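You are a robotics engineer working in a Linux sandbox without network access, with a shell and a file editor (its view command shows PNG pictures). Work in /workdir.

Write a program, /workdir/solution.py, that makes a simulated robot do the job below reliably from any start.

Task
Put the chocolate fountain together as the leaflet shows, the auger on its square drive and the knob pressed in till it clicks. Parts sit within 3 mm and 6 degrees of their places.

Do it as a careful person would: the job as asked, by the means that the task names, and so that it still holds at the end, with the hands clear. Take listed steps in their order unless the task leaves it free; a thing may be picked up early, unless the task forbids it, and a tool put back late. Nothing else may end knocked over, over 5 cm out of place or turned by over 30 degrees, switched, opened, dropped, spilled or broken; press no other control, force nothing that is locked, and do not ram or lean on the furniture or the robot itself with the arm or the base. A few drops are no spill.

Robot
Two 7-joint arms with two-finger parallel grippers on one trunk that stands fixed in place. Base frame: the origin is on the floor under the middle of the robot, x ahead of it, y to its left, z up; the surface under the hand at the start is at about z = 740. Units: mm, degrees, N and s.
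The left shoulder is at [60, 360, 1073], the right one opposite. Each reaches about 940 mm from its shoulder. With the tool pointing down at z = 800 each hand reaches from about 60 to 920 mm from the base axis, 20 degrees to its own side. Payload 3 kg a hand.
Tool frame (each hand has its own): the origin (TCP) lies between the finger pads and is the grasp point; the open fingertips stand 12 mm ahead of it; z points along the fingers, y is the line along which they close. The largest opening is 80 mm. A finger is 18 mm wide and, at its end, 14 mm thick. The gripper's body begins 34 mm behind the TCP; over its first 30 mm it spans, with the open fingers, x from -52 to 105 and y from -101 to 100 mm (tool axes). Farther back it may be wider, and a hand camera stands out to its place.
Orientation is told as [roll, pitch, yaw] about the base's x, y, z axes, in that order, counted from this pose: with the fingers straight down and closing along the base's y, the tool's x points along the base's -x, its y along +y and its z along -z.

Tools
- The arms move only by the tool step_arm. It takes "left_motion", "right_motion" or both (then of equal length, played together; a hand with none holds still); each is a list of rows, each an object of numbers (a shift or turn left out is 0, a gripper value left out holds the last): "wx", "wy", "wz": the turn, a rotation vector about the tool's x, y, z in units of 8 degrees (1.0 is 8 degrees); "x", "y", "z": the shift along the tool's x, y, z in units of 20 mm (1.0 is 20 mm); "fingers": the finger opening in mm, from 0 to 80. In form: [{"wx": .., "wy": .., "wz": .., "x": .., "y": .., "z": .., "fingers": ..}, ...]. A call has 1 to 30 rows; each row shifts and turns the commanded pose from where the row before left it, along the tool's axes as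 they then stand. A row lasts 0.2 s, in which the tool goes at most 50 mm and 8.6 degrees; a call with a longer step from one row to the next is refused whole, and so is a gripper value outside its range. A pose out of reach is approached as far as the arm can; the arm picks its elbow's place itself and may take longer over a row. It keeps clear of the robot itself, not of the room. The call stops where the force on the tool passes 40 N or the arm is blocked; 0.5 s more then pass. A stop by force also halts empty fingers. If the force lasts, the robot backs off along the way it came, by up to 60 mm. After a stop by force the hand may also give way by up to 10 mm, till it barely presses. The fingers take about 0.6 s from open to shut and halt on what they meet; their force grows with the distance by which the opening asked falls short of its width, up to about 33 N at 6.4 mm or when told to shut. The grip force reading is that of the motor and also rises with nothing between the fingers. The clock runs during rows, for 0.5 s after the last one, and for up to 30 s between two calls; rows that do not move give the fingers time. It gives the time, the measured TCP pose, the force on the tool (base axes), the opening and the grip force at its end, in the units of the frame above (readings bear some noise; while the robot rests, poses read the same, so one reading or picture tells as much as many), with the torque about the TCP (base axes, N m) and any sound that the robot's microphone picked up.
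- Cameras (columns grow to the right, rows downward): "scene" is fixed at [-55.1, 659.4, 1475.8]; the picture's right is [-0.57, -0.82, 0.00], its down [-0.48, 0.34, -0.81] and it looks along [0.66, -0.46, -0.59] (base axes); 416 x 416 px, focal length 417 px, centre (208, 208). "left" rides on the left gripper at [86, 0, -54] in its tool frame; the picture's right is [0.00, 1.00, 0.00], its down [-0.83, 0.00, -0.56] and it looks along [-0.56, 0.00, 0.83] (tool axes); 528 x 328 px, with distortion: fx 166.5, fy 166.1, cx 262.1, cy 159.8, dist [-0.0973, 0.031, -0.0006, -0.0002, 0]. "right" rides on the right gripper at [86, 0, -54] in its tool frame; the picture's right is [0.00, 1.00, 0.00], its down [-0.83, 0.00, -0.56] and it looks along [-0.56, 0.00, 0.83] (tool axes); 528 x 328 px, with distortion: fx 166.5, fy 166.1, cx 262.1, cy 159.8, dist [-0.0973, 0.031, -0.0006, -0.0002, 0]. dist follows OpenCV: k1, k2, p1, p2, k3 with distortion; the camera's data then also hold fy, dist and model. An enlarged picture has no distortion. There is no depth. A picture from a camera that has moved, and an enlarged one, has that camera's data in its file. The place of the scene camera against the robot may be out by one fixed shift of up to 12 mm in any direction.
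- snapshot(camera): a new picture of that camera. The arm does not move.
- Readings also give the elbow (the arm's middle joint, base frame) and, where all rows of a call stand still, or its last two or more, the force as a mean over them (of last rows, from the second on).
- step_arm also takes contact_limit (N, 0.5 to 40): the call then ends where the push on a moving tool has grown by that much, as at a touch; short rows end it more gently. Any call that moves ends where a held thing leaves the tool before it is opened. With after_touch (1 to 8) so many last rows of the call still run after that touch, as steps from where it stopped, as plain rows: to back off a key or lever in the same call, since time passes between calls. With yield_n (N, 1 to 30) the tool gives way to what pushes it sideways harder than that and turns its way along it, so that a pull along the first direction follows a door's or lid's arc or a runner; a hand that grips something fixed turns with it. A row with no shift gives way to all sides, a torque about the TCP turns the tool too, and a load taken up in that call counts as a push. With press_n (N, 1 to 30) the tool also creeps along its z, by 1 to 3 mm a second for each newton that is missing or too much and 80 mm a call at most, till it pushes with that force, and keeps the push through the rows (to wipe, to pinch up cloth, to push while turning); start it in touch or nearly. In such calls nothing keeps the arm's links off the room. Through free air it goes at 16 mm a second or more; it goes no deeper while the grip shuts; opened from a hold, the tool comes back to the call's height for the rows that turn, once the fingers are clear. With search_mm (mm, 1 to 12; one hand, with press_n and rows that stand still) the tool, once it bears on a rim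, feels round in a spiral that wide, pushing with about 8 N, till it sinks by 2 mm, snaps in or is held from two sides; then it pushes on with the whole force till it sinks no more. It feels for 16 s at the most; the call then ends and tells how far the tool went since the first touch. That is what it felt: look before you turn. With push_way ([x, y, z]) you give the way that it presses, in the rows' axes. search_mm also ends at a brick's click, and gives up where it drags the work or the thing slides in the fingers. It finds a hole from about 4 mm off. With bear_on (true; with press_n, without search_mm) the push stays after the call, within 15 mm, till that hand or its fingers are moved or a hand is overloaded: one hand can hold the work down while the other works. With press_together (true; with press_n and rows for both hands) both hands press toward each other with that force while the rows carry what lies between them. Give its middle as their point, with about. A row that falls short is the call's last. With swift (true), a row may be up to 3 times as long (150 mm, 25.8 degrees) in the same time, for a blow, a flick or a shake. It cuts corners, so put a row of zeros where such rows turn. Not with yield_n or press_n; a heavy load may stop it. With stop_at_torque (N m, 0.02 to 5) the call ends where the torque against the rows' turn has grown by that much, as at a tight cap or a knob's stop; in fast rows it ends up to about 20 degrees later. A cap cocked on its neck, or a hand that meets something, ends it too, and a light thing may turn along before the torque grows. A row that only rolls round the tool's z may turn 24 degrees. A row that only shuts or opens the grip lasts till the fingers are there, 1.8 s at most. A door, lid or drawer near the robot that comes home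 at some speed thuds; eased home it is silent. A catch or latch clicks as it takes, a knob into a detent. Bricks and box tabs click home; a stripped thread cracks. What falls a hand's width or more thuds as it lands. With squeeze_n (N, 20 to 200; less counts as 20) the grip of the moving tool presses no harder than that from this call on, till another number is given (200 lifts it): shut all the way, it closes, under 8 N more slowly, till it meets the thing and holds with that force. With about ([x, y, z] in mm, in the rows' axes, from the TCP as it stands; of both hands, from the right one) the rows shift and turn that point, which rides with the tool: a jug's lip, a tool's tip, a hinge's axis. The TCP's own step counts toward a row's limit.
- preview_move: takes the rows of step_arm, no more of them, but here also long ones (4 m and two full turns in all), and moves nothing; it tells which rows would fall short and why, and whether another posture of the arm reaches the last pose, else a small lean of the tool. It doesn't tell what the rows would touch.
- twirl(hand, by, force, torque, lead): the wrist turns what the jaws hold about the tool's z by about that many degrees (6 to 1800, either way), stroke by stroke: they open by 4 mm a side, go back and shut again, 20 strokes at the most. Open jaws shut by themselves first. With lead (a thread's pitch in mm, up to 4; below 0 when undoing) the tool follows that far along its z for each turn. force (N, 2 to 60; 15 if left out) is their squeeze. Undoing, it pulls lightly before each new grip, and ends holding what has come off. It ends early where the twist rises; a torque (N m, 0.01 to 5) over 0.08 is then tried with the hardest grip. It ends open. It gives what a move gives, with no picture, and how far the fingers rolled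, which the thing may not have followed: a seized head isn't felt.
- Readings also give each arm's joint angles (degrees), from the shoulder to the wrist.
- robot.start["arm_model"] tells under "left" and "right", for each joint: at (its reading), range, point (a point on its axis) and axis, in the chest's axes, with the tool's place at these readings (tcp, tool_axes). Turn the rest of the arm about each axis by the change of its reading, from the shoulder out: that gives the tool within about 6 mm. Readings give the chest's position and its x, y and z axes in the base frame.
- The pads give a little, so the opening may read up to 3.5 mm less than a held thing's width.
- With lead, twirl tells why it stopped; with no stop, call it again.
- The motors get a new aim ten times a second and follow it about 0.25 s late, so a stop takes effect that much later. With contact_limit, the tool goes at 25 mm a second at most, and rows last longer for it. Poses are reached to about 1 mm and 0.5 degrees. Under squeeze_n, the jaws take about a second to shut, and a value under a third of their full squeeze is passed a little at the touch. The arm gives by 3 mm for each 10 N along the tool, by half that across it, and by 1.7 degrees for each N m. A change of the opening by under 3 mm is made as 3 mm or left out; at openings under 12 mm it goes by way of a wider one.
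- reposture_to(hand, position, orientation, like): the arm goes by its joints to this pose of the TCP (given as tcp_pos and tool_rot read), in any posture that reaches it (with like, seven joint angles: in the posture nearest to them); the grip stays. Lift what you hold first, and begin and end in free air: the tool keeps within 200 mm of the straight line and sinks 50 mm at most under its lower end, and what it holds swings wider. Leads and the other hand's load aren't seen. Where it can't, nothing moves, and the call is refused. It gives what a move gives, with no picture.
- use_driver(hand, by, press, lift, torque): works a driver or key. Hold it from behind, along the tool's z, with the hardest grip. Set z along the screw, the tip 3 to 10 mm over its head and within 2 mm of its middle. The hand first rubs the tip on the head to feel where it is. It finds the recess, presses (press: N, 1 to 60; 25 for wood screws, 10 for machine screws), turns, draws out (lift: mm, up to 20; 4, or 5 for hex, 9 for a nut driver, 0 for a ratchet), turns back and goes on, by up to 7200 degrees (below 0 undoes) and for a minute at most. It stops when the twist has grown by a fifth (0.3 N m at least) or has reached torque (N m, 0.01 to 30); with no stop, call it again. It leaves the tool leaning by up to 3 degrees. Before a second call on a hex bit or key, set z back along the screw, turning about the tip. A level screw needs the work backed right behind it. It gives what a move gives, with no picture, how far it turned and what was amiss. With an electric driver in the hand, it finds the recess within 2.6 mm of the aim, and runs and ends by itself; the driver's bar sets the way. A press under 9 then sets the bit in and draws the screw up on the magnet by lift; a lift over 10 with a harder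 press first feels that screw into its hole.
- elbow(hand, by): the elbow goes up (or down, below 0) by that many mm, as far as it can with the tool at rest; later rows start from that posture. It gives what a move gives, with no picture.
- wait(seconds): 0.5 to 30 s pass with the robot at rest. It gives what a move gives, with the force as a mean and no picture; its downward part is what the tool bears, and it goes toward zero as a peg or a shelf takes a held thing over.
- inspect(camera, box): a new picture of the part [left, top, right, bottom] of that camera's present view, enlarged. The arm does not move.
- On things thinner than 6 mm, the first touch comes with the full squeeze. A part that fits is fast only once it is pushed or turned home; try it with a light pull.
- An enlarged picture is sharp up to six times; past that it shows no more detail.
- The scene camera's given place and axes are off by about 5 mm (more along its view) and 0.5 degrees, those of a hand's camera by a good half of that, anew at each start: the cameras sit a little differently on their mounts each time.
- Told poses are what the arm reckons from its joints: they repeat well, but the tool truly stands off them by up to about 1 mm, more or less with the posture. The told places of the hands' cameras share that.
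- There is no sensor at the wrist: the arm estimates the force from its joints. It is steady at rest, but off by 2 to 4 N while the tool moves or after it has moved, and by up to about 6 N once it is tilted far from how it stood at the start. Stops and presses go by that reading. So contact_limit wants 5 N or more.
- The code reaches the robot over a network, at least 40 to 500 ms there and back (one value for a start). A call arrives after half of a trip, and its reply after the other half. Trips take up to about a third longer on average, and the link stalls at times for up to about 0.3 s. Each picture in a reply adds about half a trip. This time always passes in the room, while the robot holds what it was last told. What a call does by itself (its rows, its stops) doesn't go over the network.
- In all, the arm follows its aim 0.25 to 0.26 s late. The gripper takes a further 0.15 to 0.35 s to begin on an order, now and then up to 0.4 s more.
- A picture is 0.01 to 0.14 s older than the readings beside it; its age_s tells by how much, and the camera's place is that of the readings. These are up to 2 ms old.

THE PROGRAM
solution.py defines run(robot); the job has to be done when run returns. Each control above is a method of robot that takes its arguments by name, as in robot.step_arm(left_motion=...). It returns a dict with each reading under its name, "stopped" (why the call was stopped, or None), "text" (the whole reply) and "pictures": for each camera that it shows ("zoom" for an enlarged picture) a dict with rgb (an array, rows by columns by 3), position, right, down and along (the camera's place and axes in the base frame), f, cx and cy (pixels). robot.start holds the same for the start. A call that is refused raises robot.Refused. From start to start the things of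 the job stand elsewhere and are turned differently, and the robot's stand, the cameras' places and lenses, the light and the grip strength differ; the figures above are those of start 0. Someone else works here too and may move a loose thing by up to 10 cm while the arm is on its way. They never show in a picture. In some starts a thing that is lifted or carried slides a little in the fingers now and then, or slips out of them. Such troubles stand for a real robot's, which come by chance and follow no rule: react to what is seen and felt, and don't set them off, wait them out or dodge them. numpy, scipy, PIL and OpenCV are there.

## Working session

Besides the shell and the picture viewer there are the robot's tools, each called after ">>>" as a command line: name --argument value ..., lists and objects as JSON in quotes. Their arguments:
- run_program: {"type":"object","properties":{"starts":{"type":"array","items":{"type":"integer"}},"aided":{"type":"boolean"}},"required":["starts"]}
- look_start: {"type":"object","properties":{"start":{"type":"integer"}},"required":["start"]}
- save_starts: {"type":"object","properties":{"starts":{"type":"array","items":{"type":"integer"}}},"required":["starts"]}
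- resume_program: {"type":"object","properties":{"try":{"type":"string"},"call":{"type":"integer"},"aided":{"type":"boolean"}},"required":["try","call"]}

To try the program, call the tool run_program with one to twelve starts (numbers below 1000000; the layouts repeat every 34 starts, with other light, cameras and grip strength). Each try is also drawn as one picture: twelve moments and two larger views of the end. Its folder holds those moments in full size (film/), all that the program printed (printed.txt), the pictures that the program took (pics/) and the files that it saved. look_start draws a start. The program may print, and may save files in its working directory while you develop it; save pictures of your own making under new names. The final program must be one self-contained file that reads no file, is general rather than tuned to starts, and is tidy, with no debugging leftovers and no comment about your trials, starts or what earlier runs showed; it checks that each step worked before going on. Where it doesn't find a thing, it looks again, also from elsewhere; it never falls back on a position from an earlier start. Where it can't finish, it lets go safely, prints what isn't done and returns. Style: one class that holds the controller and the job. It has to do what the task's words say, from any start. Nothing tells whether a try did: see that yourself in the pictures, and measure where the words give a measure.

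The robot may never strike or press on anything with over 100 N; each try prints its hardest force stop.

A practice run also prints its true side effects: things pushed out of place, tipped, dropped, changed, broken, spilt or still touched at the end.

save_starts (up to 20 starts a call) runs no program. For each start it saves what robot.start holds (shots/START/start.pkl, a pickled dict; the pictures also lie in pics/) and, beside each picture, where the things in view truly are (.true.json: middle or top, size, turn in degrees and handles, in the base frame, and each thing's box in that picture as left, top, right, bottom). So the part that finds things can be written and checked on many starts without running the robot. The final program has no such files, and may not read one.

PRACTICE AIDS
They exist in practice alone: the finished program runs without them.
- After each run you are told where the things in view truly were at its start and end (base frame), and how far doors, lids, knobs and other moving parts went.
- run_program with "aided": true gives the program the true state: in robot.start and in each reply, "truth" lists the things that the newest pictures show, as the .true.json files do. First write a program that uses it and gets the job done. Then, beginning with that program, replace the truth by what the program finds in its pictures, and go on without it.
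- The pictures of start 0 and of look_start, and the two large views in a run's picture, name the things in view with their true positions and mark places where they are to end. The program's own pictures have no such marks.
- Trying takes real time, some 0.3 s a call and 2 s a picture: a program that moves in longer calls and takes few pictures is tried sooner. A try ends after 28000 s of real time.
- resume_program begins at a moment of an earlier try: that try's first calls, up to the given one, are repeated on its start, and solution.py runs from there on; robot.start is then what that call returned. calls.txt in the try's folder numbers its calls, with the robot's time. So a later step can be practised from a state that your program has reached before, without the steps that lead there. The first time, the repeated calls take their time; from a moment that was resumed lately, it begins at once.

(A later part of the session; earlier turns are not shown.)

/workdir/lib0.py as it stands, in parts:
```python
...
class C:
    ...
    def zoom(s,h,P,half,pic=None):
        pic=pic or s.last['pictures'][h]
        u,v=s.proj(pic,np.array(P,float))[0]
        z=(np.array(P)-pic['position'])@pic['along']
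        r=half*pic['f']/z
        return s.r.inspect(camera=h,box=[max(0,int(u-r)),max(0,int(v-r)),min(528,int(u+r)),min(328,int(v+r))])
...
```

View /workdir/pics/m.png

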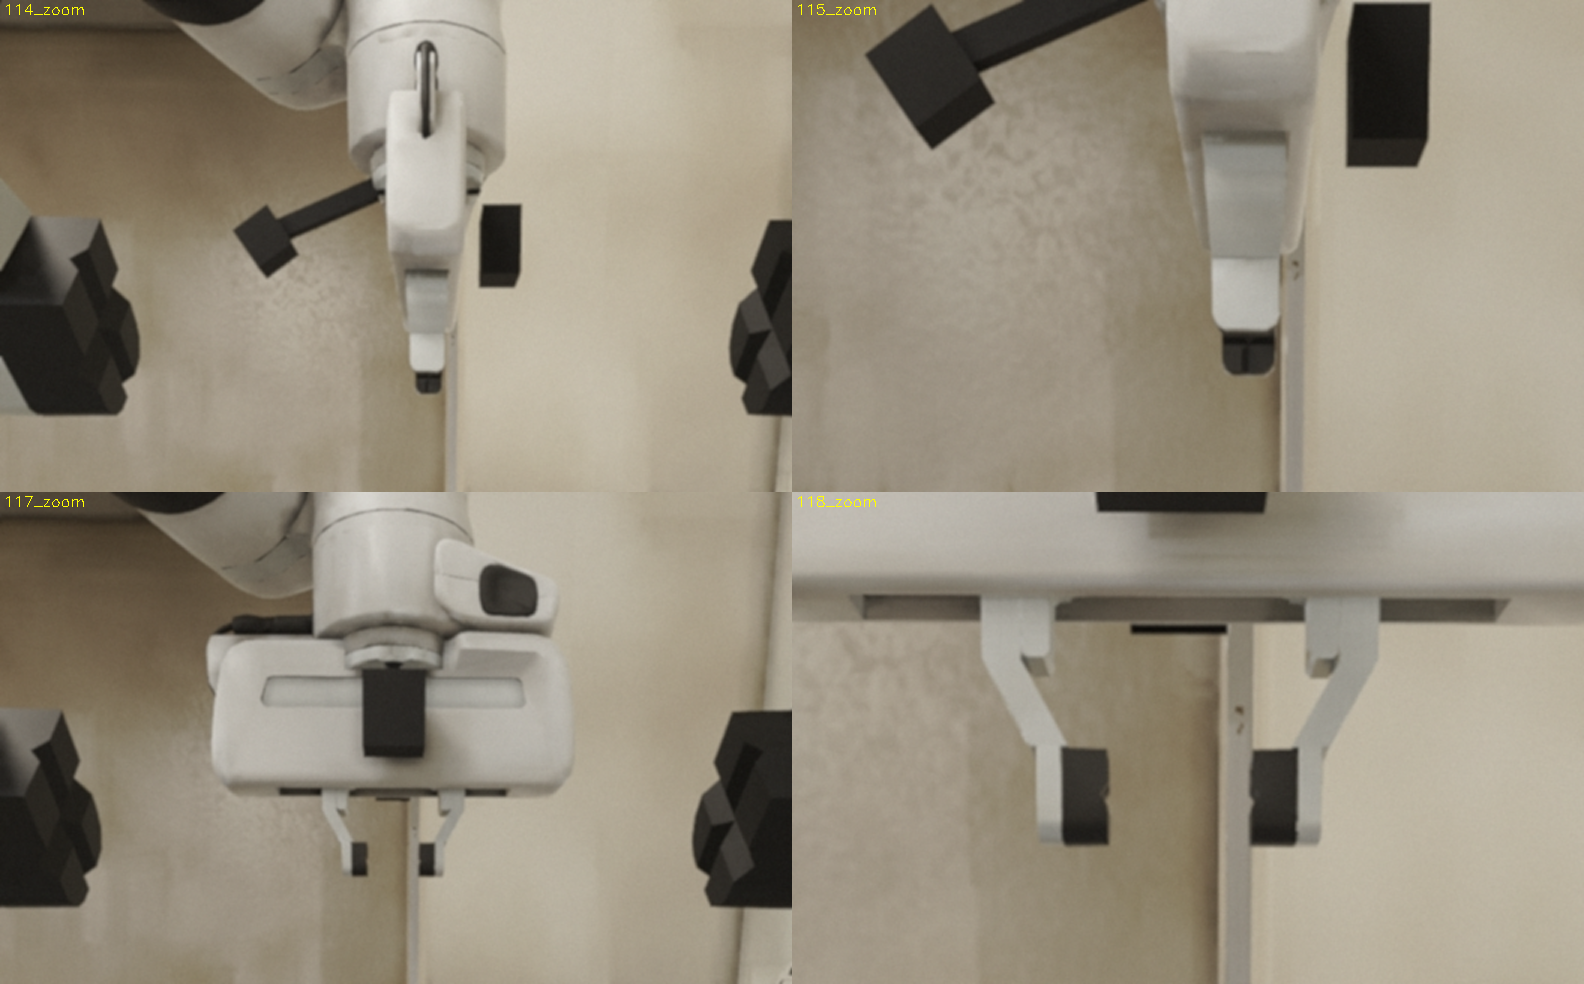

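View /workdir/pics/m2.png

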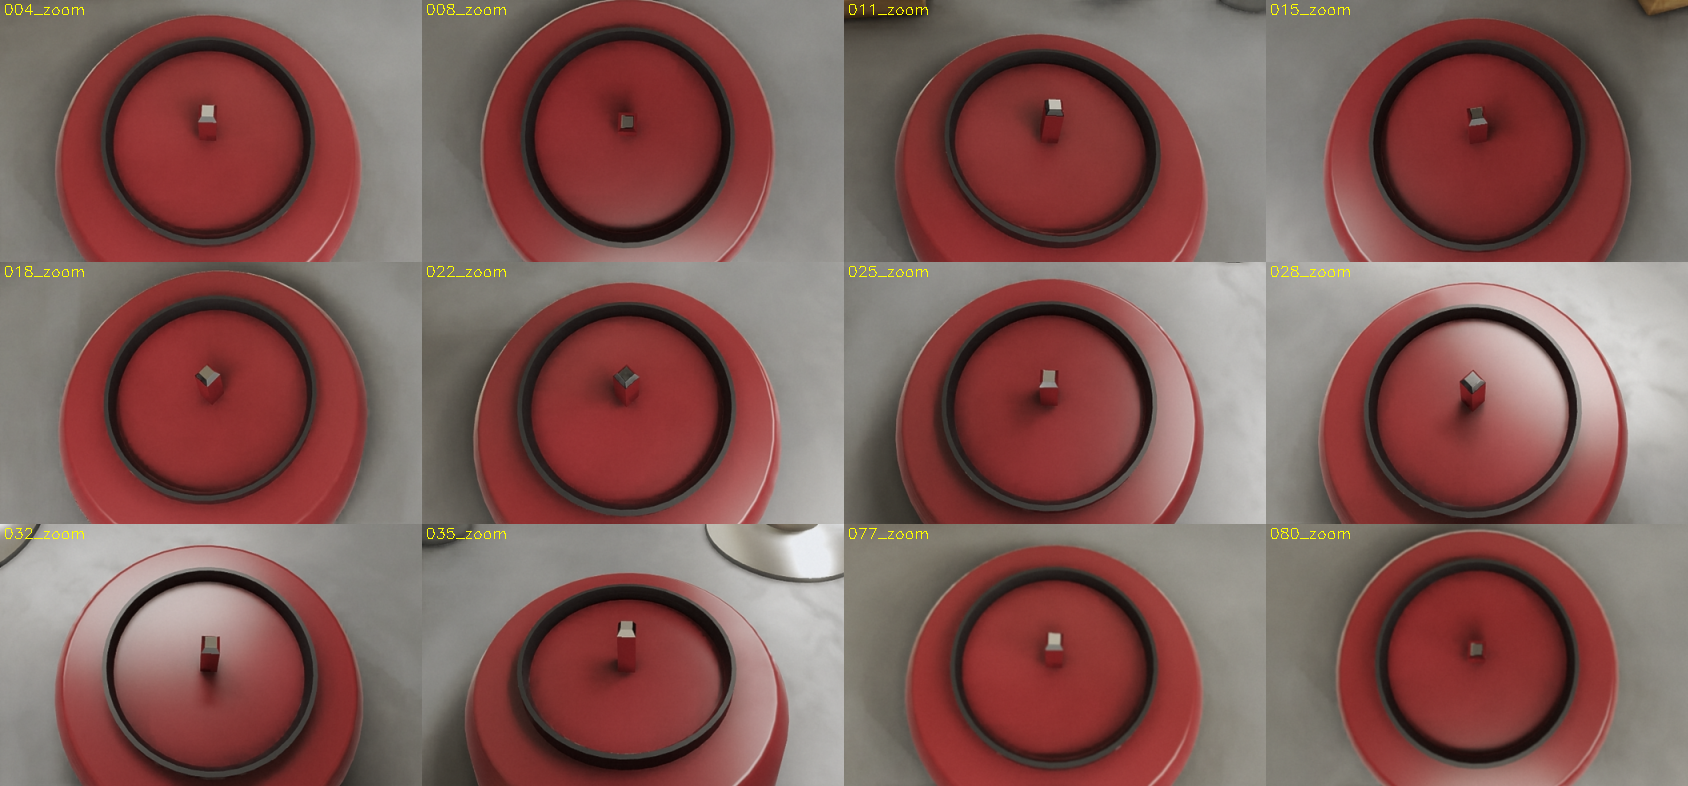

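```bash
cd /workdir; cat > vis0.py <<'E'
import numpy as np, cv2, json, glob
from scipy.spatial.transform import Rotation as Rot
from scipy.optimize import least_squares
from scipy.ndimage import map_coordinates, maximum_filter
def load(f):
    p=json.load(open(f[:-4]+'.json')); p={k:(np.array(v,float) if isinstance(v,list) else v) for k,v in p.items()}
    p['rgb']=cv2.imread(f)[:,:,::-1].copy()
    M=np.stack([p['right'],p['down'],p['along']],1); u,s,vt=np.linalg.svd(M); p['R']=u@vt; p['p']=p['position']
    return p
def corr(p,d):
    q=dict(p); q['p']=p['p']+p['R']@d[:3]; q['R']=p['R']@Rot.from_rotvec(d[3:6],degrees=True).as_matrix()
    if len(d)>6: q['f']=p['f']*(1+d[6]/100)
    return q
OFF=0.5
def proj(p,P):
    d=(P-p['p'])@p['R']; x=d[...,0]/d[...,2]; y=d[...,1]/d[...,2]
    if 'dist' in p:
        k1,k2,p1,p2,k3=p['dist'];r2=x*x+y*y;k=1+k1*r2+k2*r2*r2+k3*r2**3
        x,y=x*k+2*p1*x*y+p2*(r2+2*x*x),y*k+p1*(r2+2*y*y)+2*p2*x*y
    return np.stack([p['cx']-OFF+p['f']*x,p['cy']-OFF+p.get('fy',p['f'])*y],-1)
def grads(p,s=1.0):
    if 'g' not in p:
        im=cv2.GaussianBlur(p['rgb'].astype(np.float32),(0,0),s)
        p['g']=np.dstack([cv2.Sobel(im,cv2.CV_32F,1,0,ksize=3)/8,cv2.Sobel(im,cv2.CV_32F,0,1,ksize=3)/8])
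    return p['g']
def samp(p,uv,n):
    g=grads(p); sh=uv.shape[:-1]
    U=uv.reshape(-1,2); out=np.stack([map_coordinates(g[...,k],[U[:,1],U[:,0]],order=1,cval=0) for k in range(6)],-1).reshape(sh+(6,))
    return out[...,:3]*n[...,0:1]+out[...,3:]*n[...,1:2]
def circ(c,r,z,a):
    P=np.stack([c[0]+r*np.cos(a),c[1]+r*np.sin(a),z+0*a],-1); T=np.stack([-np.sin(a),np.cos(a),0*a],-1); return P,T
def normals(p,P,T):
    u=proj(p,P); t=proj(p,P+0.1*T)-u; t/=np.linalg.norm(t,axis=-1,keepdims=True)+1e-9
    return u,np.stack([t[...,1],-t[...,0]],-1)
def match(p,P,T,w=3):
    u,n=normals(p,P,T); s=np.arange(-w,w+.01,.25)
    m=np.linalg.norm(samp(p,u[:,None]+s[None,:,None]*n[:,None],n[:,None]),axis=-1)
    i=m.argmax(1); ok=(i>0)&(i<len(s)-1)&(m.max(1)>4)
    return u+s[i][:,None]*n,n,ok
def draw(p,circles,c,scale=2):
    im=cv2.resize(p['rgb'][:,:,::-1],None,fx=scale,fy=scale,interpolation=cv2.INTER_CUBIC)
    for r,z in circles:
        for u in (proj(p,circ(c,r,z,np.linspace(0,2*np.pi,90))[0])+.5)*scale-.5:
            cv2.circle(im,(int(round(u[0])),int(round(u[1]))),1,(0,255,0),-1)
    return im
E
cat > cal0.py <<'E'
from vis0 import *
F=sorted(glob.glob('runs/008_start0/pics/*zoom.png'))
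pics=[load(f) for f in F[:20]]
print([round(p['f']) for p in pics])
a=np.linspace(0,2*np.pi,120,endpoint=False)
def feats(p,c,g):
    ri,ro,zb,zt=g
    d=p['p'][:2]-c[:2]
    Ps=[];Ts=[]
    e=np.stack([np.cos(a),np.sin(a)],1)
    k=(e@d)
    for r,z,m in ((ro,zt,k<ro-8),(ro,zb,k>ro+8),(ri,zt,k>ri+8),(ri,zb,k<ri-8)):
        P,T=circ(c,r,z,a); Ps.append(P[m]);Ts.append(T[m])
    return np.vstack(Ps),np.vstack(Ts)
# redness image
for p in pics:
    im=p['rgb'].astype(np.float32); p['rgb0']=p['rgb']
    p['rgb']=np.dstack([im[...,0]]*3)
    grads(p)
def unpack(x): return x[:2],x[2:6],[x[6:13],x[13:20]]
x=np.r_[611,76,46.5,49.5,792,799,np.zeros(14)]
# per view shift search
shifts=[]
for p in pics:
    best=[]
    for dx in np.arange(-6,6.1,.5):
        for dy in np.arange(-6,6.1,.5):
            P,T=feats(p,x[:2]+[dx,dy],x[2:6]); u,n=normals(p,P,T)
            best.append((np.abs(samp(p,u,n)[:,0]).mean(),dx,dy))
    shifts.append(max(best)); 
print(np.round(shifts,1))
for it in range(5):
    c,g,D=unpack(x); obs=[]
    for i,p in enumerate(pics):
        q=corr(p,D[i//10]); cc=c+(shifts[i][1:] if it==0 else 0)
        e=np.stack([np.cos(a),np.sin(a)],1); k=e@(p['p'][:2]-c); ri,ro,zb,zt=g
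        for j,(r,z,m) in enumerate(((ro,zt,k<ro-8),(ro,zb,k>ro+8),(ri,zt,k>ri+8),(ri,zb,k<ri-8))):
            if m.sum()==0: continue
            P,T=circ(cc,r,z,a[m]); u,n,ok=match(q,P,T,6 if it<2 else 4)
            obs.append((i,j,a[m][ok],u[ok],n[ok]))
    def res(y,sig=0.4):
        c,g,D=unpack(y[:20]); ri,ro,zb,zt=g; out=[]; E=y[20:].reshape(-1,3)
        Q=[corr(p,D[i//10]) for i,p in enumerate(pics)]
        for i,j,aa,u,n in obs:
            r,z=((ro,zt),(ro,zb),(ri,zt),(ri,zb))[j]
            out.append(((proj(Q[i],circ(c,r,z,aa)[0]+E[i])-u)*n).sum(1))
        return np.r_[np.concatenate(out),np.concatenate(D)/np.tile([3,3,3,.3,.3,.3,.5],2),y[20:]/sig]
    s=least_squares(res,np.r_[x,np.zeros(60)],loss='soft_l1',f_scale=1.0); x=s.x[:20]
    print(np.round(x,2),np.median(abs(s.fun)))
print(np.round(s.x[20:].reshape(-1,3),2))
np.save('cal0.npy',x)
E
python3 cal0.py
```

```text
[546, 415, 483, 498, 745, 422, 545, 498, 545, 551, 552, 422, 492, 498, 745, 423, 551, 498, 549, 551]
[[10.2  0.5  1.5]
 [ 7.4  1.   2. ]
 [ 7.8 -0.5  0.5]
 [ 8.7  0.5 -1.5]
 [ 8.  -0.5  0. ]
 [ 8.5  0.5  2. ]
 [10.8  2.   2. ]
 [18.   3.   1. ]
 [18.5  3.5  0. ]
 [ 9.   2.5  3. ]
 [ 8.  -2.  -1. ]
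 [ 6.8 -3.5 -1. ]
 [ 7.  -2.  -0.5]
 [ 7.8  2.   1.5]
 [ 8.2 -1.5 -0.5]
 [ 8.  -2.  -2. ]
 [ 7.3 -0.5 -3. ]
 [ 9.5  3.  -1.5]
 [12.1  3.5 -0.5]
 [ 9.2  0.  -3. ]]
[ 6.1217e+02  7.5830e+01  4.6010e+01  4.8480e+01  7.9123e+02  8.0144e+02
 -1.3700e+00  3.6600e+00  1.5600e+00  7.9000e-01 -5.0000e-02  2.0000e-01
  2.3300e+00  1.1300e+00  6.4900e+00  3.6200e+00  1.1100e+00 -3.8000e-01
 -5.0000e-02 -3.0000e-01] 0.9756964499658873
[ 6.1212e+02  7.5780e+01  4.6300e+01  4.9170e+01  7.8923e+02  7.9926e+02
 -2.1200e+00  3.8100e+00  3.2000e-01  1.0600e+00  1.9000e-01  1.0000e-01
  3.8600e+00 -2.9000e-01  6.5400e+00  8.0500e+00  1.3500e+00 -3.0000e-02
  8.0000e-02 -3.2900e+00] 0.9309078169406158
[ 6.1197e+02  7.5610e+01  4.6090e+01  4.9140e+01  7.8819e+02  7.9803e+02
 -2.7400e+00  4.3400e+00  3.5500e+00  1.4100e+00  2.5000e-01  4.5000e-01
  3.1600e+00 -1.0100e+00  4.6800e+00  1.1390e+01  1.1000e+00  1.2000e-01
  2.3000e-01 -4.6800e+00] 0.7342734907237178
[ 6.1194e+02  7.5530e+01  4.6080e+01  4.9300e+01  7.8728e+02  7.9689e+02
 -2.9500e+00  4.7500e+00  9.2000e+00  1.7500e+00  4.4000e-01 -3.0000e-02
  8.6000e-01 -1.4200e+00  3.8000e+00  1.2470e+01  1.0100e+00  1.2000e-01
  5.6000e-01 -5.1100e+00] 0.6728467579707378
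[ 6.1192e+02  7.5560e+01  4.5310e+01  4.8730e+01  7.8700e+02  7.9600e+02
 -2.3100e+00  2.3300e+00  1.2880e+01  1.4300e+00  3.3000e-01 -2.4000e-01
  6.7000e-01 -1.8200e+00  3.2500e+00  1.2900e+01  1.1600e+00  2.4000e-01
  4.7000e-01 -3.5900e+00] 0.6583169162907959
[[-0.15  0.23  1.07]
 [ 0.35  0.26  0.58]
 [ 0.52  0.48  0.68]
 [ 0.69  0.03  0.17]
 [ 0.04 -0.94  0.04]
 [ 0.14 -0.16  0.27]
 [ 0.35 -0.38 -2.71]
 [ 0.21  0.71 -1.14]
 [ 0.3   0.5  -1.67]
 [ 0.14  0.08 -0.53]
 [-1.08 -0.22  1.2 ]
 [-0.33 -0.5  -0.3 ]
 [ 0.06 -0.12 -0.06]
 [-0.   -0.63 -0.97]
 [-0.27  0.36 -1.61]
 [ 0.06  0.3   0.25]
 [-0.56 -0.21  0.63]
 [-0.01  0.42  0.19]
 [-0.88 -0.08 -1.93]
 [-0.55 -0.35  0.96]]
```

```bash
cd /workdir; python3 - <<'E'
import cv2,numpy as np
o=[]
for n in ('004','028','032'):
    im=cv2.imread(f'runs/008_start0/pics/{n}_zoom.png').astype(np.float32)
    red=(im[...,2]-im[...,1])/(im[...,2]+10)
    o.append(np.hstack([im[:,100:430],np.dstack([np.clip(red*350,0,255)]*3)[:,100:430]]))
cv2.imwrite('pics/m.png',cv2.resize(np.vstack(o[:2]).astype(np.uint8),None,fx=2.2,fy=2.2,interpolation=cv2.INTER_CUBIC))
im=cv2.imread(f'runs/008_start0/pics/004_zoom.png')
print(im[15:36,266,::-1].tolist()); print(im[258:286,266,::-1].tolist()); print(im[150,128:152,::-1].tolist())
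E
```

```text
[[127, 46, 45], [123, 44, 44], [119, 44, 44], [108, 42, 42], [91, 37, 36], [78, 35, 35], [74, 43, 42], [77, 60, 59], [71, 66, 63], [68, 65, 63], [67, 65, 63], [66, 65, 61], [68, 65, 62], [70, 62, 61], [38, 24, 24], [38, 17, 17], [46, 21, 20], [53, 23, 22], [61, 27, 27], [59, 27, 26], [51, 23, 21]]
[[114, 41, 39], [109, 39, 38], [101, 35, 34], [98, 35, 34], [91, 35, 34], [74, 32, 31], [41, 16, 16], [30, 18, 18], [29, 21, 21], [29, 23, 23], [31, 25, 25], [31, 26, 26], [33, 28, 27], [34, 29, 28], [37, 33, 31], [40, 35, 34], [37, 32, 31], [37, 32, 31], [38, 33, 32], [37, 34, 31], [55, 52, 48], [58, 55, 50], [59, 52, 48], [69, 50, 45], [90, 49, 46], [106, 47, 45], [113, 46, 44], [117, 47, 45]]
[[139, 52, 50], [137, 50, 49], [136, 50, 49], [135, 49, 49], [131, 53, 52], [114, 55, 53], [85, 54, 51], [67, 56, 51], [62, 59, 54], [62, 60, 55], [67, 65, 61], [45, 42, 38], [29, 23, 21], [33, 24, 22], [32, 22, 21], [33, 22, 21], [33, 22, 20], [34, 22, 20], [33, 20, 19], [34, 19, 18], [42, 22, 19], [60, 29, 28], [70, 33, 30], [74, 32, 30]]
```

View /workdir/pics/m.png

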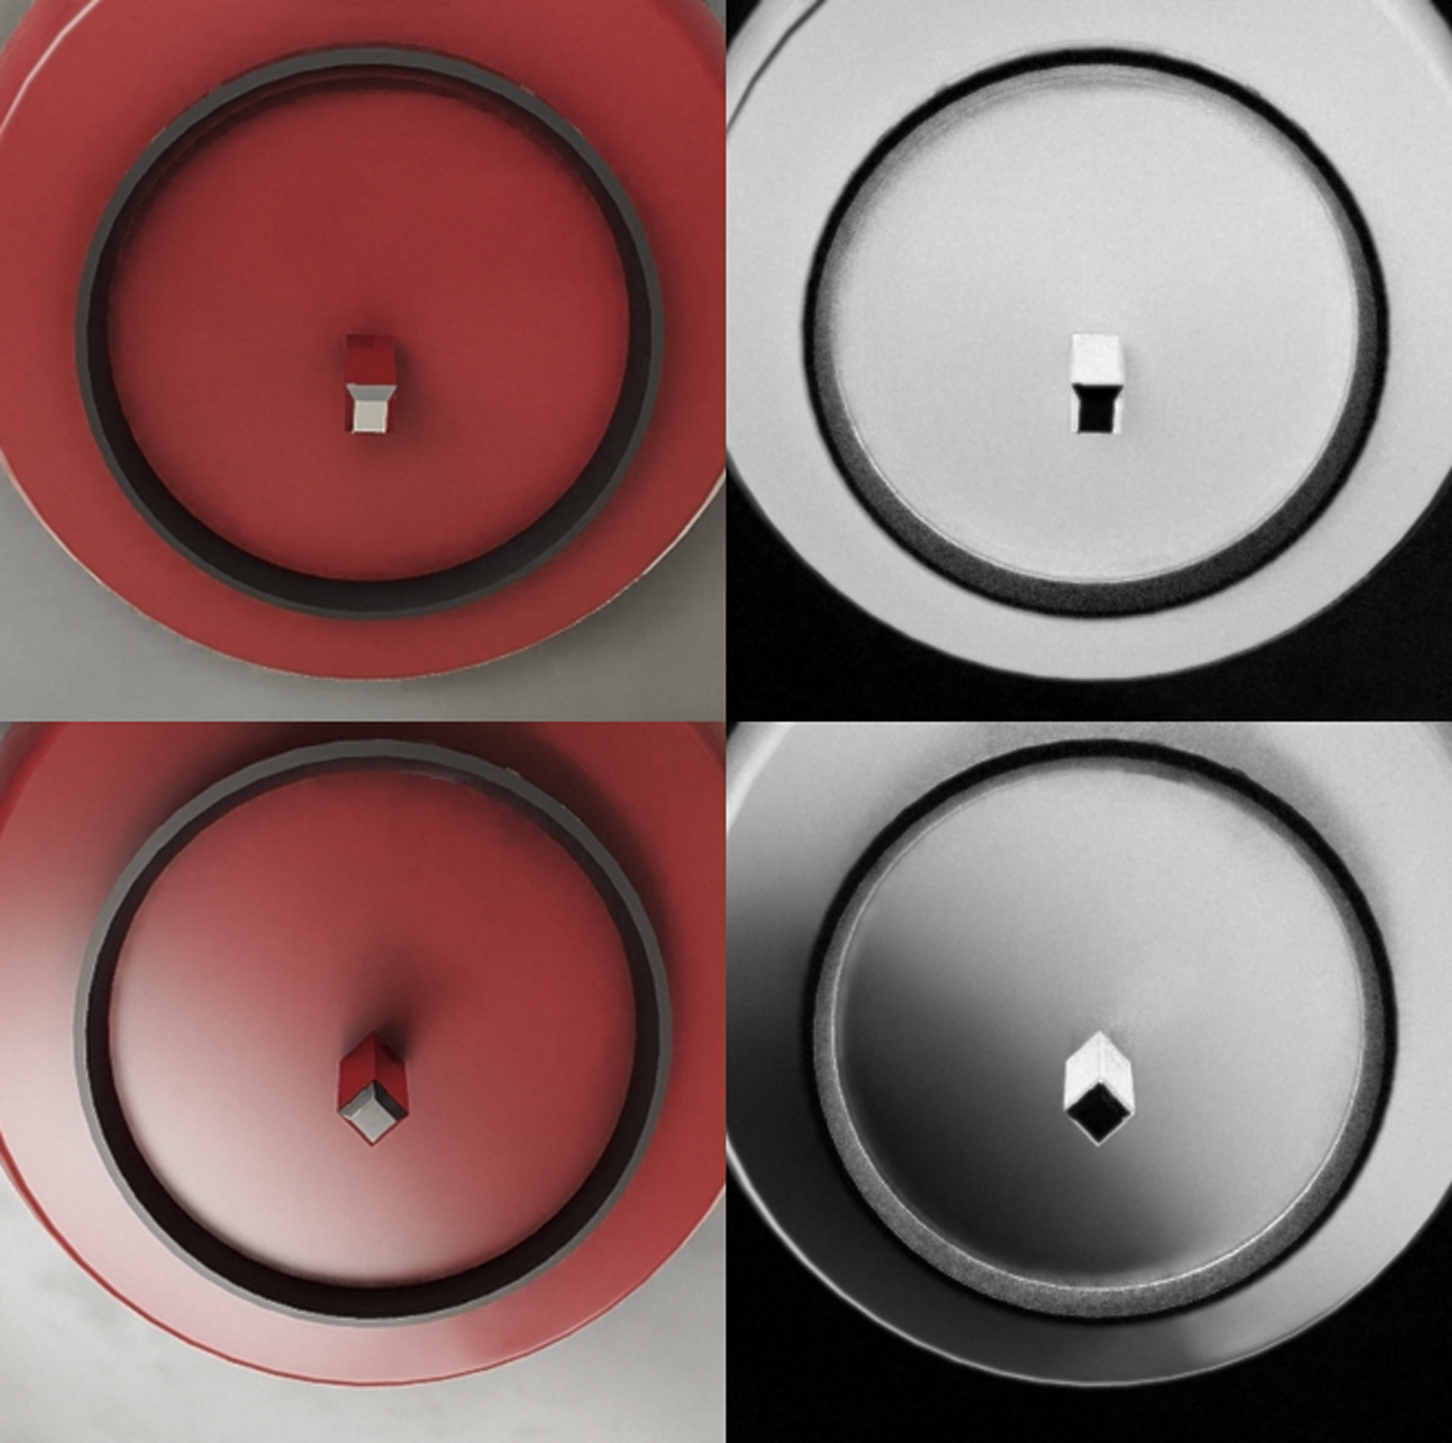

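```bash
cd /workdir; cat > cal0.py <<'E'
from vis0 import *
np.set_printoptions(suppress=True,linewidth=160)
F=sorted(glob.glob('runs/008_start0/pics/*zoom.png'))
pics=[load(f) for f in F[:20]]
a=np.linspace(0,2*np.pi,120,endpoint=False)
for p in pics:
    im=p['rgb'].astype(np.float32); p['rgb0']=p['rgb']
    p['rgb']=np.dstack([im[...,0]-im[...,1],im[...,1],im[...,2]*0])
    grads(p,0.8)
def outn(p,c,r,z,aa):
    P,T=circ(c,r,z,aa); u,n=normals(p,P,T); s=np.sign(((u-proj(p,np.r_[c,z]))*n).sum(1)); return u,n*s[:,None]
def matchs(p,c,r,z,ch,w):
    u,n=outn(p,c,r,z,a); s=np.arange(-w,w+.01,.1)
    m=samp(p,u[:,None]+s[None,:,None]*n[:,None],n[:,None])[...,ch]
    i=m.argmax(1); ok=(i>0)&(i<len(s)-1)&(m.max(1)>4)
    return u+s[i][:,None]*n,n,ok
x=np.r_[611,76,47,49.3,799,np.zeros(14)]
def unpack(x): return x[:2],x[2:5],[x[5:12],x[12:19]]
shifts=[]
for p in pics:
    best=[]
    for dx in np.arange(-6,6.1,.5):
        for dy in np.arange(-6,6.1,.5):
            cc=x[:2]+[dx,dy]
            best.append((samp(p,*outn(p,cc,x[2],x[4],a))[:,1].mean()+samp(p,*outn(p,cc,x[3],x[4],a))[:,0].mean(),dx,dy))
    shifts.append(max(best)); 
E=np.zeros((20,3)); E[:,:2]=np.array(shifts)[:,1:]
for it in range(4):
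    c,g,D=unpack(x); obs=[]
    for i,p in enumerate(pics):
        q=corr(p,D[i//10])
        for j in range(2):
            u,n,ok=matchs(q,c+E[i,:2],g[j],g[2]+E[i,2],1-j,5 if it<2 else 3)
            obs.append((i,j,a[ok],u[ok],n[ok]))
    def res(y,sig=0.1):
        c,g,D=unpack(y[:19]); out=[]; E=y[19:].reshape(-1,3)
        Q=[corr(p,D[i//10]) for i,p in enumerate(pics)]
        for i,j,aa,u,n in obs:
            r=((proj(Q[i],circ(c,g[j],g[2],aa)[0]+E[i])-u)*n).sum(1)
            out.append(np.sign(r)*np.sqrt(2*(np.sqrt(1+r*r)-1))/2)
        return np.r_[np.concatenate(out),np.concatenate(D)/np.tile([3,3,3,.3,.3,.3,.01],2),y[19:]/0.4]
    s=least_squares(res,np.r_[x,np.zeros(60)]); x=s.x[:19]; E=s.x[19:].reshape(-1,3)
    print(np.round(x,2),2*np.median(abs(s.fun)))
print(np.round(E,2), E.std(0))
print(np.sqrt(np.diag(np.linalg.inv(s.jac.T@s.jac)))[:19].round(2))
np.save('cal0.npy',x)
E
python3 cal0.py
```

```text
[611.6   75.98  47.96  50.17 798.25  -1.52   0.03   6.77   0.11   0.19  -0.16   0.     0.06   1.88  -0.23   0.18  -0.01  -0.12  -0.  ] 0.21798311948061969
[611.78  76.04  48.06  50.25 797.78  -1.74  -0.46   8.16   0.09   0.24  -0.12   0.    -0.01   1.79  -0.17   0.18   0.01  -0.12  -0.  ] 0.2009211552551387
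[611.79  76.04  48.01  50.19 797.84  -1.76  -0.53   8.32   0.08   0.25  -0.14   0.    -0.09   1.7   -0.01   0.17   0.03  -0.12  -0.  ] 0.2003564893341527
[611.79  76.05  48.01  50.19 797.84  -1.77  -0.54   8.32   0.08   0.25  -0.14   0.    -0.09   1.71  -0.01   0.17   0.03  -0.12  -0.  ] 0.19938319455554843
[[ 0.72  0.21  0.14]
 [ 0.71  0.37  0.09]
 [ 0.63  0.1   0.06]
 [ 0.9  -0.16 -0.28]
 [ 0.63  0.29  0.06]
 [ 0.4   0.36  0.11]
 [ 0.24  0.51  0.03]
 [ 0.57  0.7  -0.16]
 [ 0.95  0.7  -0.17]
 [ 0.43  0.46  0.04]
 [-0.52 -0.41  0.2 ]
 [-0.66 -0.35  0.1 ]
 [-0.38 -0.61  0.1 ]
 [-0.67 -0.82  0.14]
 [-0.26 -0.45 -0.01]
 [-0.51 -0.2   0.06]
 [-0.68 -0.22 -0.09]
 [-0.86 -0.11 -0.18]
 [-0.96 -0.43 -0.07]
 [-0.66  0.03 -0.15]] [0.6497327  0.42986441 0.1277451 ]
[0.1  0.1  0.14 0.14 0.63 0.48 0.54 0.76 0.1  0.15 0.2  0.01 0.51 0.57 0.78 0.11 0.16 0.2  0.01]
```

```bash
cd /workdir; grep "fountain base" layouts.txt | awk '{print $3,$4,$9,$11,$12}' | tr '\n' ';'; echo; cat > meas.py <<'E'
from vis0 import *
np.set_printoptions(suppress=True,linewidth=160)
x=np.load('cal0.npy'); D={'l':x[5:11],'r':x[12:18]}
a=np.linspace(0,2*np.pi,180,endpoint=False)
def get(n,h): return corr(load(f'runs/007_start0/pics/{n:03d}_zoom.png'),D[h])
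def sc(p,c,r,z,aa=a):
    u,n=normals(p,*circ(c,r,z,aa)); return np.minimum(np.linalg.norm(samp(p,u,n),axis=-1),25).mean()
def axis(p,c,rs,z,w=3):
    b=max((sc(p,np.array(c)+[dx,dy],r,z),dx,dy,r) for dx in np.arange(-w,w+.1,.5) for dy in np.arange(-w,w+.1,.5) for r in rs)
    from scipy.optimize import minimize
    s=minimize(lambda v:-sc(p,v[:2],v[2],z),[c[0]+b[1],c[1]+b[2],b[3]],method='Nelder-Mead',options=dict(initial_simplex=np.array([c[0]+b[1],c[1]+b[2],b[3]])+np.vstack([np.zeros(3),np.eye(3)*.3])))
    return s.x
def rz(p,c,rr,zz,half=None):
    d=p['p'][:2]-c; a0=np.arctan2(d[1],d[0])
    aa=a if half is None else a0+np.linspace(-1.5,1.5,90)+(np.pi if half=='far' else 0)
    R,Z=np.meshgrid(np.arange(*rr,.2),np.arange(*zz,.25))
    P=np.stack([c[0]+R[...,None]*np.cos(aa),c[1]+R[...,None]*np.sin(aa),740+Z[...,None]+0*aa],-1); T=np.stack([-np.sin(aa),np.cos(aa),0*aa],-1)
    u,n=normals(p,P,T); M=np.sqrt(np.minimum(np.linalg.norm(samp(p,u,n),axis=-1),20)).mean(-1)**2
    pk=np.argwhere(M==maximum_filter(M,7)); pk=sorted(pk,key=lambda k:-M[tuple(k)])[:9]
    return [(round(float(R[tuple(k)]),1),round(float(Z[tuple(k)]),1),round(float(M[tuple(k)]),1)) for k in pk]
if __name__=='__main__':
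  for name,n,h,c,rs,z,rr,zz in [('basin',4,'l',(594,356),(88,87),34,(4,90),(0,36)),('crown',92,'r',(791,-1),(28,27.5),27,(4,29),(0,29)),
     ('small',54,'r',(562,-349),(16.5,17,17.5),32,(14,46),(0,34)),('mid',60,'r',(765,-271),(19.5,20,20.5),32,(17,58),(0,34)),('large',72,'r',(477,-110),(22.5,23,23.5),32,(20,70),(0,34)),('coltop',84,'r',(779,-116),(10.5,11,11.5),168,(9,27),(110,170))]:
    p=get(n,h); v=axis(p,c,rs,740+z); print(name,v.round(2))
    for half in (None,'near','far'): print('   ',half,rz(p,v[:2],rr,zz,half))
    if name=='basin':
        p=get(5,h)
        for half in (None,'near','far'): print('   ',half,rz(p,v[:2],(4,50),zz,half))
E
python3 meas.py
```

```text
[611.0, 76.0, -92.0 [740.0, 817.0];[651.0, -120.0, -92.0 [740.0, 817.0];[534.0, 6.0, 90.0 [740.0, 817.0];[672.0, -72.0, -86.0 [740.0, 817.0];[549.0, 24.0, -95.0 [740.0, 817.0];[557.0, -4.0, 95.0 [740.0, 817.0];[694.0, -59.0, -89.0 [740.0, 817.0];[646.0, 41.0, 5.0 [740.0, 817.0];[559.0, 0.0, 150.0 [740.0, 817.0];[503.0, 128.0, 149.0 [740.0, 817.0];[630.0, -70.0, -176.0 [740.0, 817.0];[513.0, 119.0, -11.0 [740.0, 817.0];[546.0, 214.0, -170.0 [740.0, 817.0];[581.0, -47.0, 180.0 [740.0, 817.0];[612.0, -2.0, -92.0 [740.0, 817.0];[591.0, -51.0, -170.0 [740.0, 817.0];[560.0, 143.0, 168.0 [740.0, 817.0];[610.0, 110.0, -123.0 [740.0, 817.0];[626.0, 1.0, -82.0 [740.0, 817.0];[570.0, 34.0, -174.0 [740.0, 817.0];[603.0, -47.0, 173.0 [740.0, 817.0];[606.0, 65.0, 14.0 [740.0, 817.0];[636.0, -37.0, 1.0 [740.0, 817.0];[601.0, -90.0, -8.0 [740.0, 817.0];[604.0, 14.0, -96.0 [740.0, 817.0];
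basin [595.5 356.   88. ]
    None [(7.4, 3.0, 20.0), (7.2, 3.2, 20.0), (7.4, 3.2, 20.0), (7.6, 3.2, 20.0), (7.0, 3.5, 20.0), (7.2, 3.5, 20.0), (7.4, 3.5, 20.0), (7.6, 3.5, 20.0), (7.8, 3.5, 20.0)]
    near [(6.2, 1.5, 20.0), (6.4, 1.8, 20.0), (6.4, 2.0, 20.0), (6.6, 2.0, 20.0), (6.4, 2.2, 20.0), (6.6, 2.2, 20.0), (6.8, 2.2, 20.0), (6.4, 2.5, 20.0), (6.6, 2.5, 20.0)]
    far [(7.8, 2.5, 20.0), (7.6, 2.8, 20.0), (7.8, 2.8, 20.0), (8.0, 2.8, 20.0), (7.4, 3.0, 20.0), (7.6, 3.0, 20.0), (7.8, 3.0, 20.0), (8.0, 3.0, 20.0), (7.2, 3.2, 20.0)]
    None [(7.6, 3.8, 20.0), (7.4, 4.0, 20.0), (7.6, 4.0, 20.0), (7.2, 4.2, 20.0), (7.4, 4.2, 20.0), (29.6, 26.2, 17.4), (28.8, 24.8, 11.8), (28.0, 26.0, 11.3), (42.0, 11.5, 11.2)]
    near [(7.0, 3.0, 20.0), (7.2, 3.2, 20.0), (7.2, 3.5, 20.0), (7.4, 3.5, 20.0), (7.2, 3.8, 20.0), (7.4, 3.8, 20.0), (7.6, 3.8, 20.0), (7.2, 4.0, 20.0), (7.4, 4.0, 20.0)]
    far [(7.6, 3.8, 20.0), (7.4, 4.0, 20.0), (7.6, 4.0, 20.0), (7.2, 4.2, 20.0), (7.4, 4.2, 20.0), (7.2, 4.5, 20.0), (29.6, 26.2, 19.5), (28.2, 26.0, 15.6), (27.2, 28.5, 14.8)]
crown [791.08  -1.05  28.08]
    None [(6.6, 12.8, 20.0), (6.8, 12.8, 20.0), (6.4, 13.0, 20.0), (6.6, 13.0, 20.0), (6.4, 13.2, 20.0), (6.6, 13.2, 20.0), (6.4, 13.5, 20.0), (28.2, 26.8, 20.0), (28.0, 27.0, 20.0)]
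    near [(6.2, 12.0, 20.0), (6.4, 12.2, 20.0), (6.4, 12.5, 20.0), (6.6, 12.5, 20.0), (6.4, 12.8, 20.0), (6.6, 12.8, 20.0), (6.8, 12.8, 20.0), (6.4, 13.0, 20.0), (6.6, 13.0, 20.0)]
    far [(7.0, 12.2, 20.0), (6.8, 12.5, 20.0), (7.0, 12.5, 20.0), (6.6, 12.8, 20.0), (6.8, 12.8, 20.0), (6.4, 13.0, 20.0), (6.6, 13.0, 20.0), (6.4, 13.2, 20.0), (6.6, 13.2, 20.0)]
small [ 563. -349.   17.]
    None [(17.0, 31.2, 20.0), (17.2, 31.2, 20.0), (16.6, 31.5, 20.0), (16.8, 31.5, 20.0), (17.0, 31.5, 20.0), (17.2, 31.5, 20.0), (17.4, 31.5, 20.0), (17.6, 31.5, 20.0), (16.6, 31.8, 20.0)]
    near [(16.6, 30.8, 20.0), (16.6, 31.0, 20.0), (16.8, 31.0, 20.0), (17.0, 31.0, 20.0), (20.4, 31.0, 20.0), (16.6, 31.2, 20.0), (16.8, 31.2, 20.0), (17.0, 31.2, 20.0), (17.2, 31.2, 20.0)]
    far [(17.8, 30.8, 20.0), (17.4, 31.0, 20.0), (17.6, 31.0, 20.0), (17.8, 31.0, 20.0), (17.0, 31.2, 20.0), (17.2, 31.2, 20.0), (17.4, 31.2, 20.0), (17.6, 31.2, 20.0), (17.8, 31.2, 20.0)]
mid [ 766.5 -271.    20. ]
    None [(20.0, 31.5, 20.0), (20.2, 31.5, 20.0), (20.4, 31.5, 20.0), (19.8, 31.8, 20.0), (20.0, 31.8, 20.0), (20.2, 31.8, 20.0), (20.4, 31.8, 20.0), (19.8, 32.0, 20.0), (20.0, 32.0, 20.0)]
    near [(19.8, 31.0, 20.0), (19.8, 31.2, 20.0), (20.0, 31.2, 20.0), (19.8, 31.5, 20.0), (20.0, 31.5, 20.0), (20.2, 31.5, 20.0), (20.4, 31.5, 20.0), (19.8, 31.8, 20.0), (20.0, 31.8, 20.0)]
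    far [(20.6, 31.0, 20.0), (20.2, 31.2, 20.0), (20.4, 31.2, 20.0), (20.6, 31.2, 20.0), (20.0, 31.5, 20.0), (20.2, 31.5, 20.0), (20.4, 31.5, 20.0), (20.6, 31.5, 20.0), (19.8, 31.8, 20.0)]
large [ 478. -111.   23.]
    None [(23.2, 30.5, 20.0), (23.0, 30.8, 20.0), (23.2, 30.8, 20.0), (23.4, 30.8, 20.0), (22.8, 31.0, 20.0), (23.0, 31.0, 20.0), (23.2, 31.0, 20.0), (23.4, 31.0, 20.0), (23.6, 31.0, 20.0)]
    near [(22.8, 30.0, 20.0), (22.8, 30.2, 20.0), (23.0, 30.2, 20.0), (22.8, 30.5, 20.0), (23.0, 30.5, 20.0), (23.2, 30.5, 20.0), (22.8, 30.8, 20.0), (23.0, 30.8, 20.0), (23.2, 30.8, 20.0)]
    far [(23.8, 30.0, 20.0), (24.0, 30.0, 20.0), (23.4, 30.2, 20.0), (23.6, 30.2, 20.0), (23.8, 30.2, 20.0), (24.0, 30.2, 20.0), (23.2, 30.5, 20.0), (23.4, 30.5, 20.0), (23.6, 30.5, 20.0)]
coltop [ 778.81 -115.89   11.09]
    None [(11.0, 167.8, 20.0), (11.2, 167.8, 20.0), (11.0, 168.0, 20.0), (11.2, 168.0, 20.0), (16.6, 166.8, 11.4), (15.6, 168.2, 8.1), (19.6, 129.5, 7.5), (14.6, 160.5, 7.1), (16.8, 131.2, 6.3)]
    near [(11.0, 167.0, 20.0), (11.0, 167.2, 20.0), (11.0, 167.5, 20.0), (11.0, 167.8, 20.0), (11.2, 167.8, 20.0), (11.0, 168.0, 20.0), (11.2, 168.0, 20.0), (11.2, 168.2, 20.0), (11.2, 168.5, 20.0)]
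    far [(11.2, 167.2, 20.0), (11.2, 167.5, 20.0), (11.0, 167.8, 20.0), (11.2, 167.8, 20.0), (11.0, 168.0, 20.0), (11.2, 168.0, 20.0), (11.0, 168.2, 20.0), (11.0, 168.5, 20.0), (11.0, 168.8, 20.0)]
```

```bash
cd /workdir; sed -i 's/np.minimum(np.linalg.norm(samp(p,u,n),axis=-1),25).mean()/np.sqrt(np.linalg.norm(samp(p,u,n),axis=-1)).mean()/; s/np.sqrt(np.minimum(np.linalg.norm(samp(p,u,n),axis=-1),20))/np.sqrt(np.linalg.norm(samp(p,u,n),axis=-1))/; s/maximum_filter(M,7)/maximum_filter(M,11)/' meas.py; python3 meas.py; python3 - <<'E'
from meas import *
p=get(77,'r'); c=np.array([778.8,-115.9])
for n in (77,78,79):
    p=get(n,'r'); print(n,rz(p,c,(14,27),(0,170),'near'))
E
```

```text
basin [595.48 356.22  88.37]
    None [(7.4, 4.0, 52.7), (88.4, 34.0, 45.8), (29.6, 26.0, 34.4), (85.2, 34.0, 26.6), (27.8, 25.8, 25.0), (86.0, 35.8, 24.5), (42.2, 11.8, 15.3), (25.8, 20.2, 13.7), (21.0, 34.5, 11.8)]
    near [(88.4, 34.0, 53.5), (7.4, 4.0, 51.0), (85.2, 34.2, 40.2), (29.6, 26.0, 28.2), (28.0, 26.2, 24.0), (27.4, 22.8, 22.6), (26.2, 21.2, 22.4), (81.8, 21.8, 17.1), (4.0, 16.0, 14.8)]
    far [(7.4, 4.0, 53.9), (29.8, 26.0, 40.2), (88.4, 34.0, 38.7), (27.0, 28.8, 29.9), (41.2, 13.2, 21.0), (34.8, 21.0, 18.2), (39.2, 16.8, 18.0), (26.6, 14.2, 11.1), (36.2, 14.8, 10.8)]
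    None [(7.4, 4.0, 37.6), (29.6, 26.0, 21.1), (42.0, 11.5, 11.2), (26.0, 21.2, 7.4), (23.4, 18.0, 5.9), (20.6, 34.8, 5.6), (23.6, 32.0, 5.6), (22.2, 33.2, 5.3), (29.8, 4.5, 5.2)]
    near [(7.4, 4.0, 44.2), (29.4, 25.8, 20.7), (42.0, 11.5, 12.8), (26.0, 21.2, 12.7), (29.6, 4.0, 7.6), (4.0, 16.2, 6.7), (29.4, 30.2, 4.9), (29.8, 15.5, 4.7), (16.8, 15.8, 4.6)]
    far [(7.4, 4.2, 31.9), (29.6, 26.2, 22.3), (28.0, 26.2, 19.9), (27.2, 28.5, 16.7), (41.6, 12.5, 10.7), (7.4, 0.2, 9.9), (20.2, 35.0, 9.1), (26.4, 14.2, 7.0), (23.8, 17.2, 6.3)]
crown [791.2   -1.03  28.19]
    None [(6.6, 12.8, 38.9), (28.2, 27.0, 37.4), (25.0, 27.0, 13.9), (18.2, 12.8, 12.9), (24.0, 20.5, 11.3), (26.8, 24.8, 11.3), (6.0, 26.5, 8.6), (27.2, 16.5, 7.2), (11.8, 20.0, 7.1)]
    near [(6.8, 13.2, 50.0), (28.2, 27.0, 37.9), (18.0, 12.8, 11.9), (24.8, 22.0, 10.9), (25.0, 26.8, 8.5), (9.2, 0.5, 6.1), (4.0, 24.0, 6.0), (13.6, 6.5, 5.6), (27.8, 17.2, 4.6)]
    far [(28.2, 27.0, 36.6), (6.8, 12.5, 30.3), (25.0, 19.0, 22.1), (25.0, 27.0, 19.9), (4.0, 16.2, 18.8), (18.2, 12.8, 14.3), (5.0, 27.8, 14.2), (13.4, 18.2, 9.3), (4.0, 0.0, 9.1)]
small [ 562.66 -349.     17.06]
    None [(17.0, 32.0, 49.9), (20.6, 32.0, 25.6), (19.0, 30.5, 21.6), (17.8, 16.0, 6.7), (20.6, 19.0, 6.5), (25.2, 2.8, 6.5), (26.4, 25.8, 5.8), (40.6, 0.0, 5.7), (23.0, 0.8, 5.6)]
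    near [(17.2, 32.2, 54.9), (20.4, 31.8, 35.4), (15.2, 27.8, 21.4), (20.4, 18.8, 14.8), (22.4, 0.0, 8.4), (20.6, 24.5, 6.8), (42.0, 1.5, 6.3), (40.4, 10.5, 5.8), (39.0, 9.2, 5.8)]
    far [(17.0, 32.0, 45.1), (21.2, 29.0, 19.0), (20.6, 32.0, 17.5), (14.0, 10.8, 10.2), (17.8, 8.0, 9.6), (20.6, 13.8, 8.1), (14.2, 18.5, 7.0), (16.2, 17.0, 7.0), (14.0, 7.2, 5.9)]
mid [ 766.46 -271.35   20.04]
    None [(20.0, 32.0, 47.3), (23.6, 32.0, 27.6), (18.6, 27.8, 9.9), (21.6, 15.2, 9.0), (17.0, 6.2, 7.5), (52.0, 5.8, 7.2), (24.0, 19.5, 7.0), (47.8, 10.0, 6.8), (30.6, 25.2, 6.7)]
    near [(20.0, 32.0, 56.3), (23.2, 31.5, 28.3), (18.4, 27.8, 23.2), (23.4, 18.8, 14.5), (17.0, 11.0, 6.4), (48.2, 11.0, 6.1), (50.6, 13.2, 6.1), (54.2, 0.0, 6.0), (23.8, 26.5, 5.7)]
    far [(20.0, 32.0, 38.9), (23.6, 32.0, 28.5), (24.4, 29.0, 18.3), (17.0, 6.2, 12.3), (51.8, 5.8, 10.0), (24.0, 13.5, 9.2), (18.0, 18.0, 8.4), (17.0, 2.8, 8.4), (21.0, 26.2, 4.5)]
large [ 477.14 -110.63   22.99]
    None [(23.0, 32.0, 49.2), (26.6, 32.0, 20.7), (67.2, 3.0, 19.1), (24.0, 15.5, 11.6), (31.4, 25.0, 9.1), (26.6, 19.0, 6.8), (30.2, 29.0, 6.8), (52.8, 13.0, 5.7), (52.2, 10.2, 5.2)]
    near [(23.0, 32.0, 55.1), (67.4, 3.5, 37.7), (20.6, 25.5, 21.4), (26.4, 31.8, 19.2), (26.4, 18.8, 15.1), (60.0, 21.5, 3.2), (42.6, 0.0, 3.1), (44.6, 0.0, 3.1), (57.2, 18.0, 3.1)]
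    far [(23.2, 31.8, 43.5), (26.4, 32.2, 23.5), (21.8, 17.8, 12.6), (37.8, 21.0, 10.9), (68.6, 0.0, 10.5), (50.8, 14.5, 10.3), (64.2, 2.8, 9.7), (59.6, 8.0, 9.5), (23.6, 0.0, 3.2)]
coltop [ 778.78 -116.06   11.12]
    None [(11.2, 168.0, 37.2), (16.6, 166.8, 15.4), (14.6, 160.8, 9.2), (19.6, 129.8, 9.1), (16.8, 131.5, 6.6), (16.2, 116.5, 3.8), (23.2, 143.8, 3.8), (9.0, 144.8, 3.5), (17.4, 155.2, 3.5)]
    near [(11.0, 167.5, 36.5), (16.6, 167.0, 23.2), (19.6, 129.8, 19.5), (16.6, 130.5, 16.5), (16.2, 116.5, 9.2), (9.8, 146.8, 7.8), (19.0, 139.5, 5.8), (12.4, 115.0, 4.9), (11.4, 111.5, 4.7)]
    far [(11.0, 168.2, 40.3), (15.4, 168.8, 9.8), (16.8, 166.0, 9.7), (17.8, 154.5, 6.1), (9.0, 117.2, 3.1), (20.0, 127.8, 2.7), (24.4, 151.5, 2.1), (17.8, 133.0, 2.0), (15.8, 137.8, 1.6)]
77 [(14.0, 169.2, 16.3), (14.0, 167.2, 12.6), (22.6, 57.2, 7.7), (25.2, 56.2, 7.1), (22.2, 53.8, 6.9), (20.8, 52.8, 6.9), (19.8, 130.5, 6.6), (26.8, 0.0, 5.3), (22.8, 63.0, 5.2)]
78 [(14.0, 169.2, 14.3), (14.6, 167.5, 9.9), (16.4, 167.8, 9.5), (19.6, 130.8, 7.7), (16.2, 130.8, 5.4), (19.6, 122.2, 2.3), (19.6, 125.2, 2.3), (19.6, 119.8, 2.2), (16.6, 135.5, 2.2)]
79 [(25.6, 56.8, 16.5), (22.6, 57.0, 8.6), (21.8, 53.8, 8.6), (14.6, 48.8, 6.5), (21.8, 94.2, 6.2), (15.4, 90.8, 4.5), (22.6, 62.8, 3.0), (22.8, 65.5, 2.6), (22.8, 88.8, 1.5)]
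```

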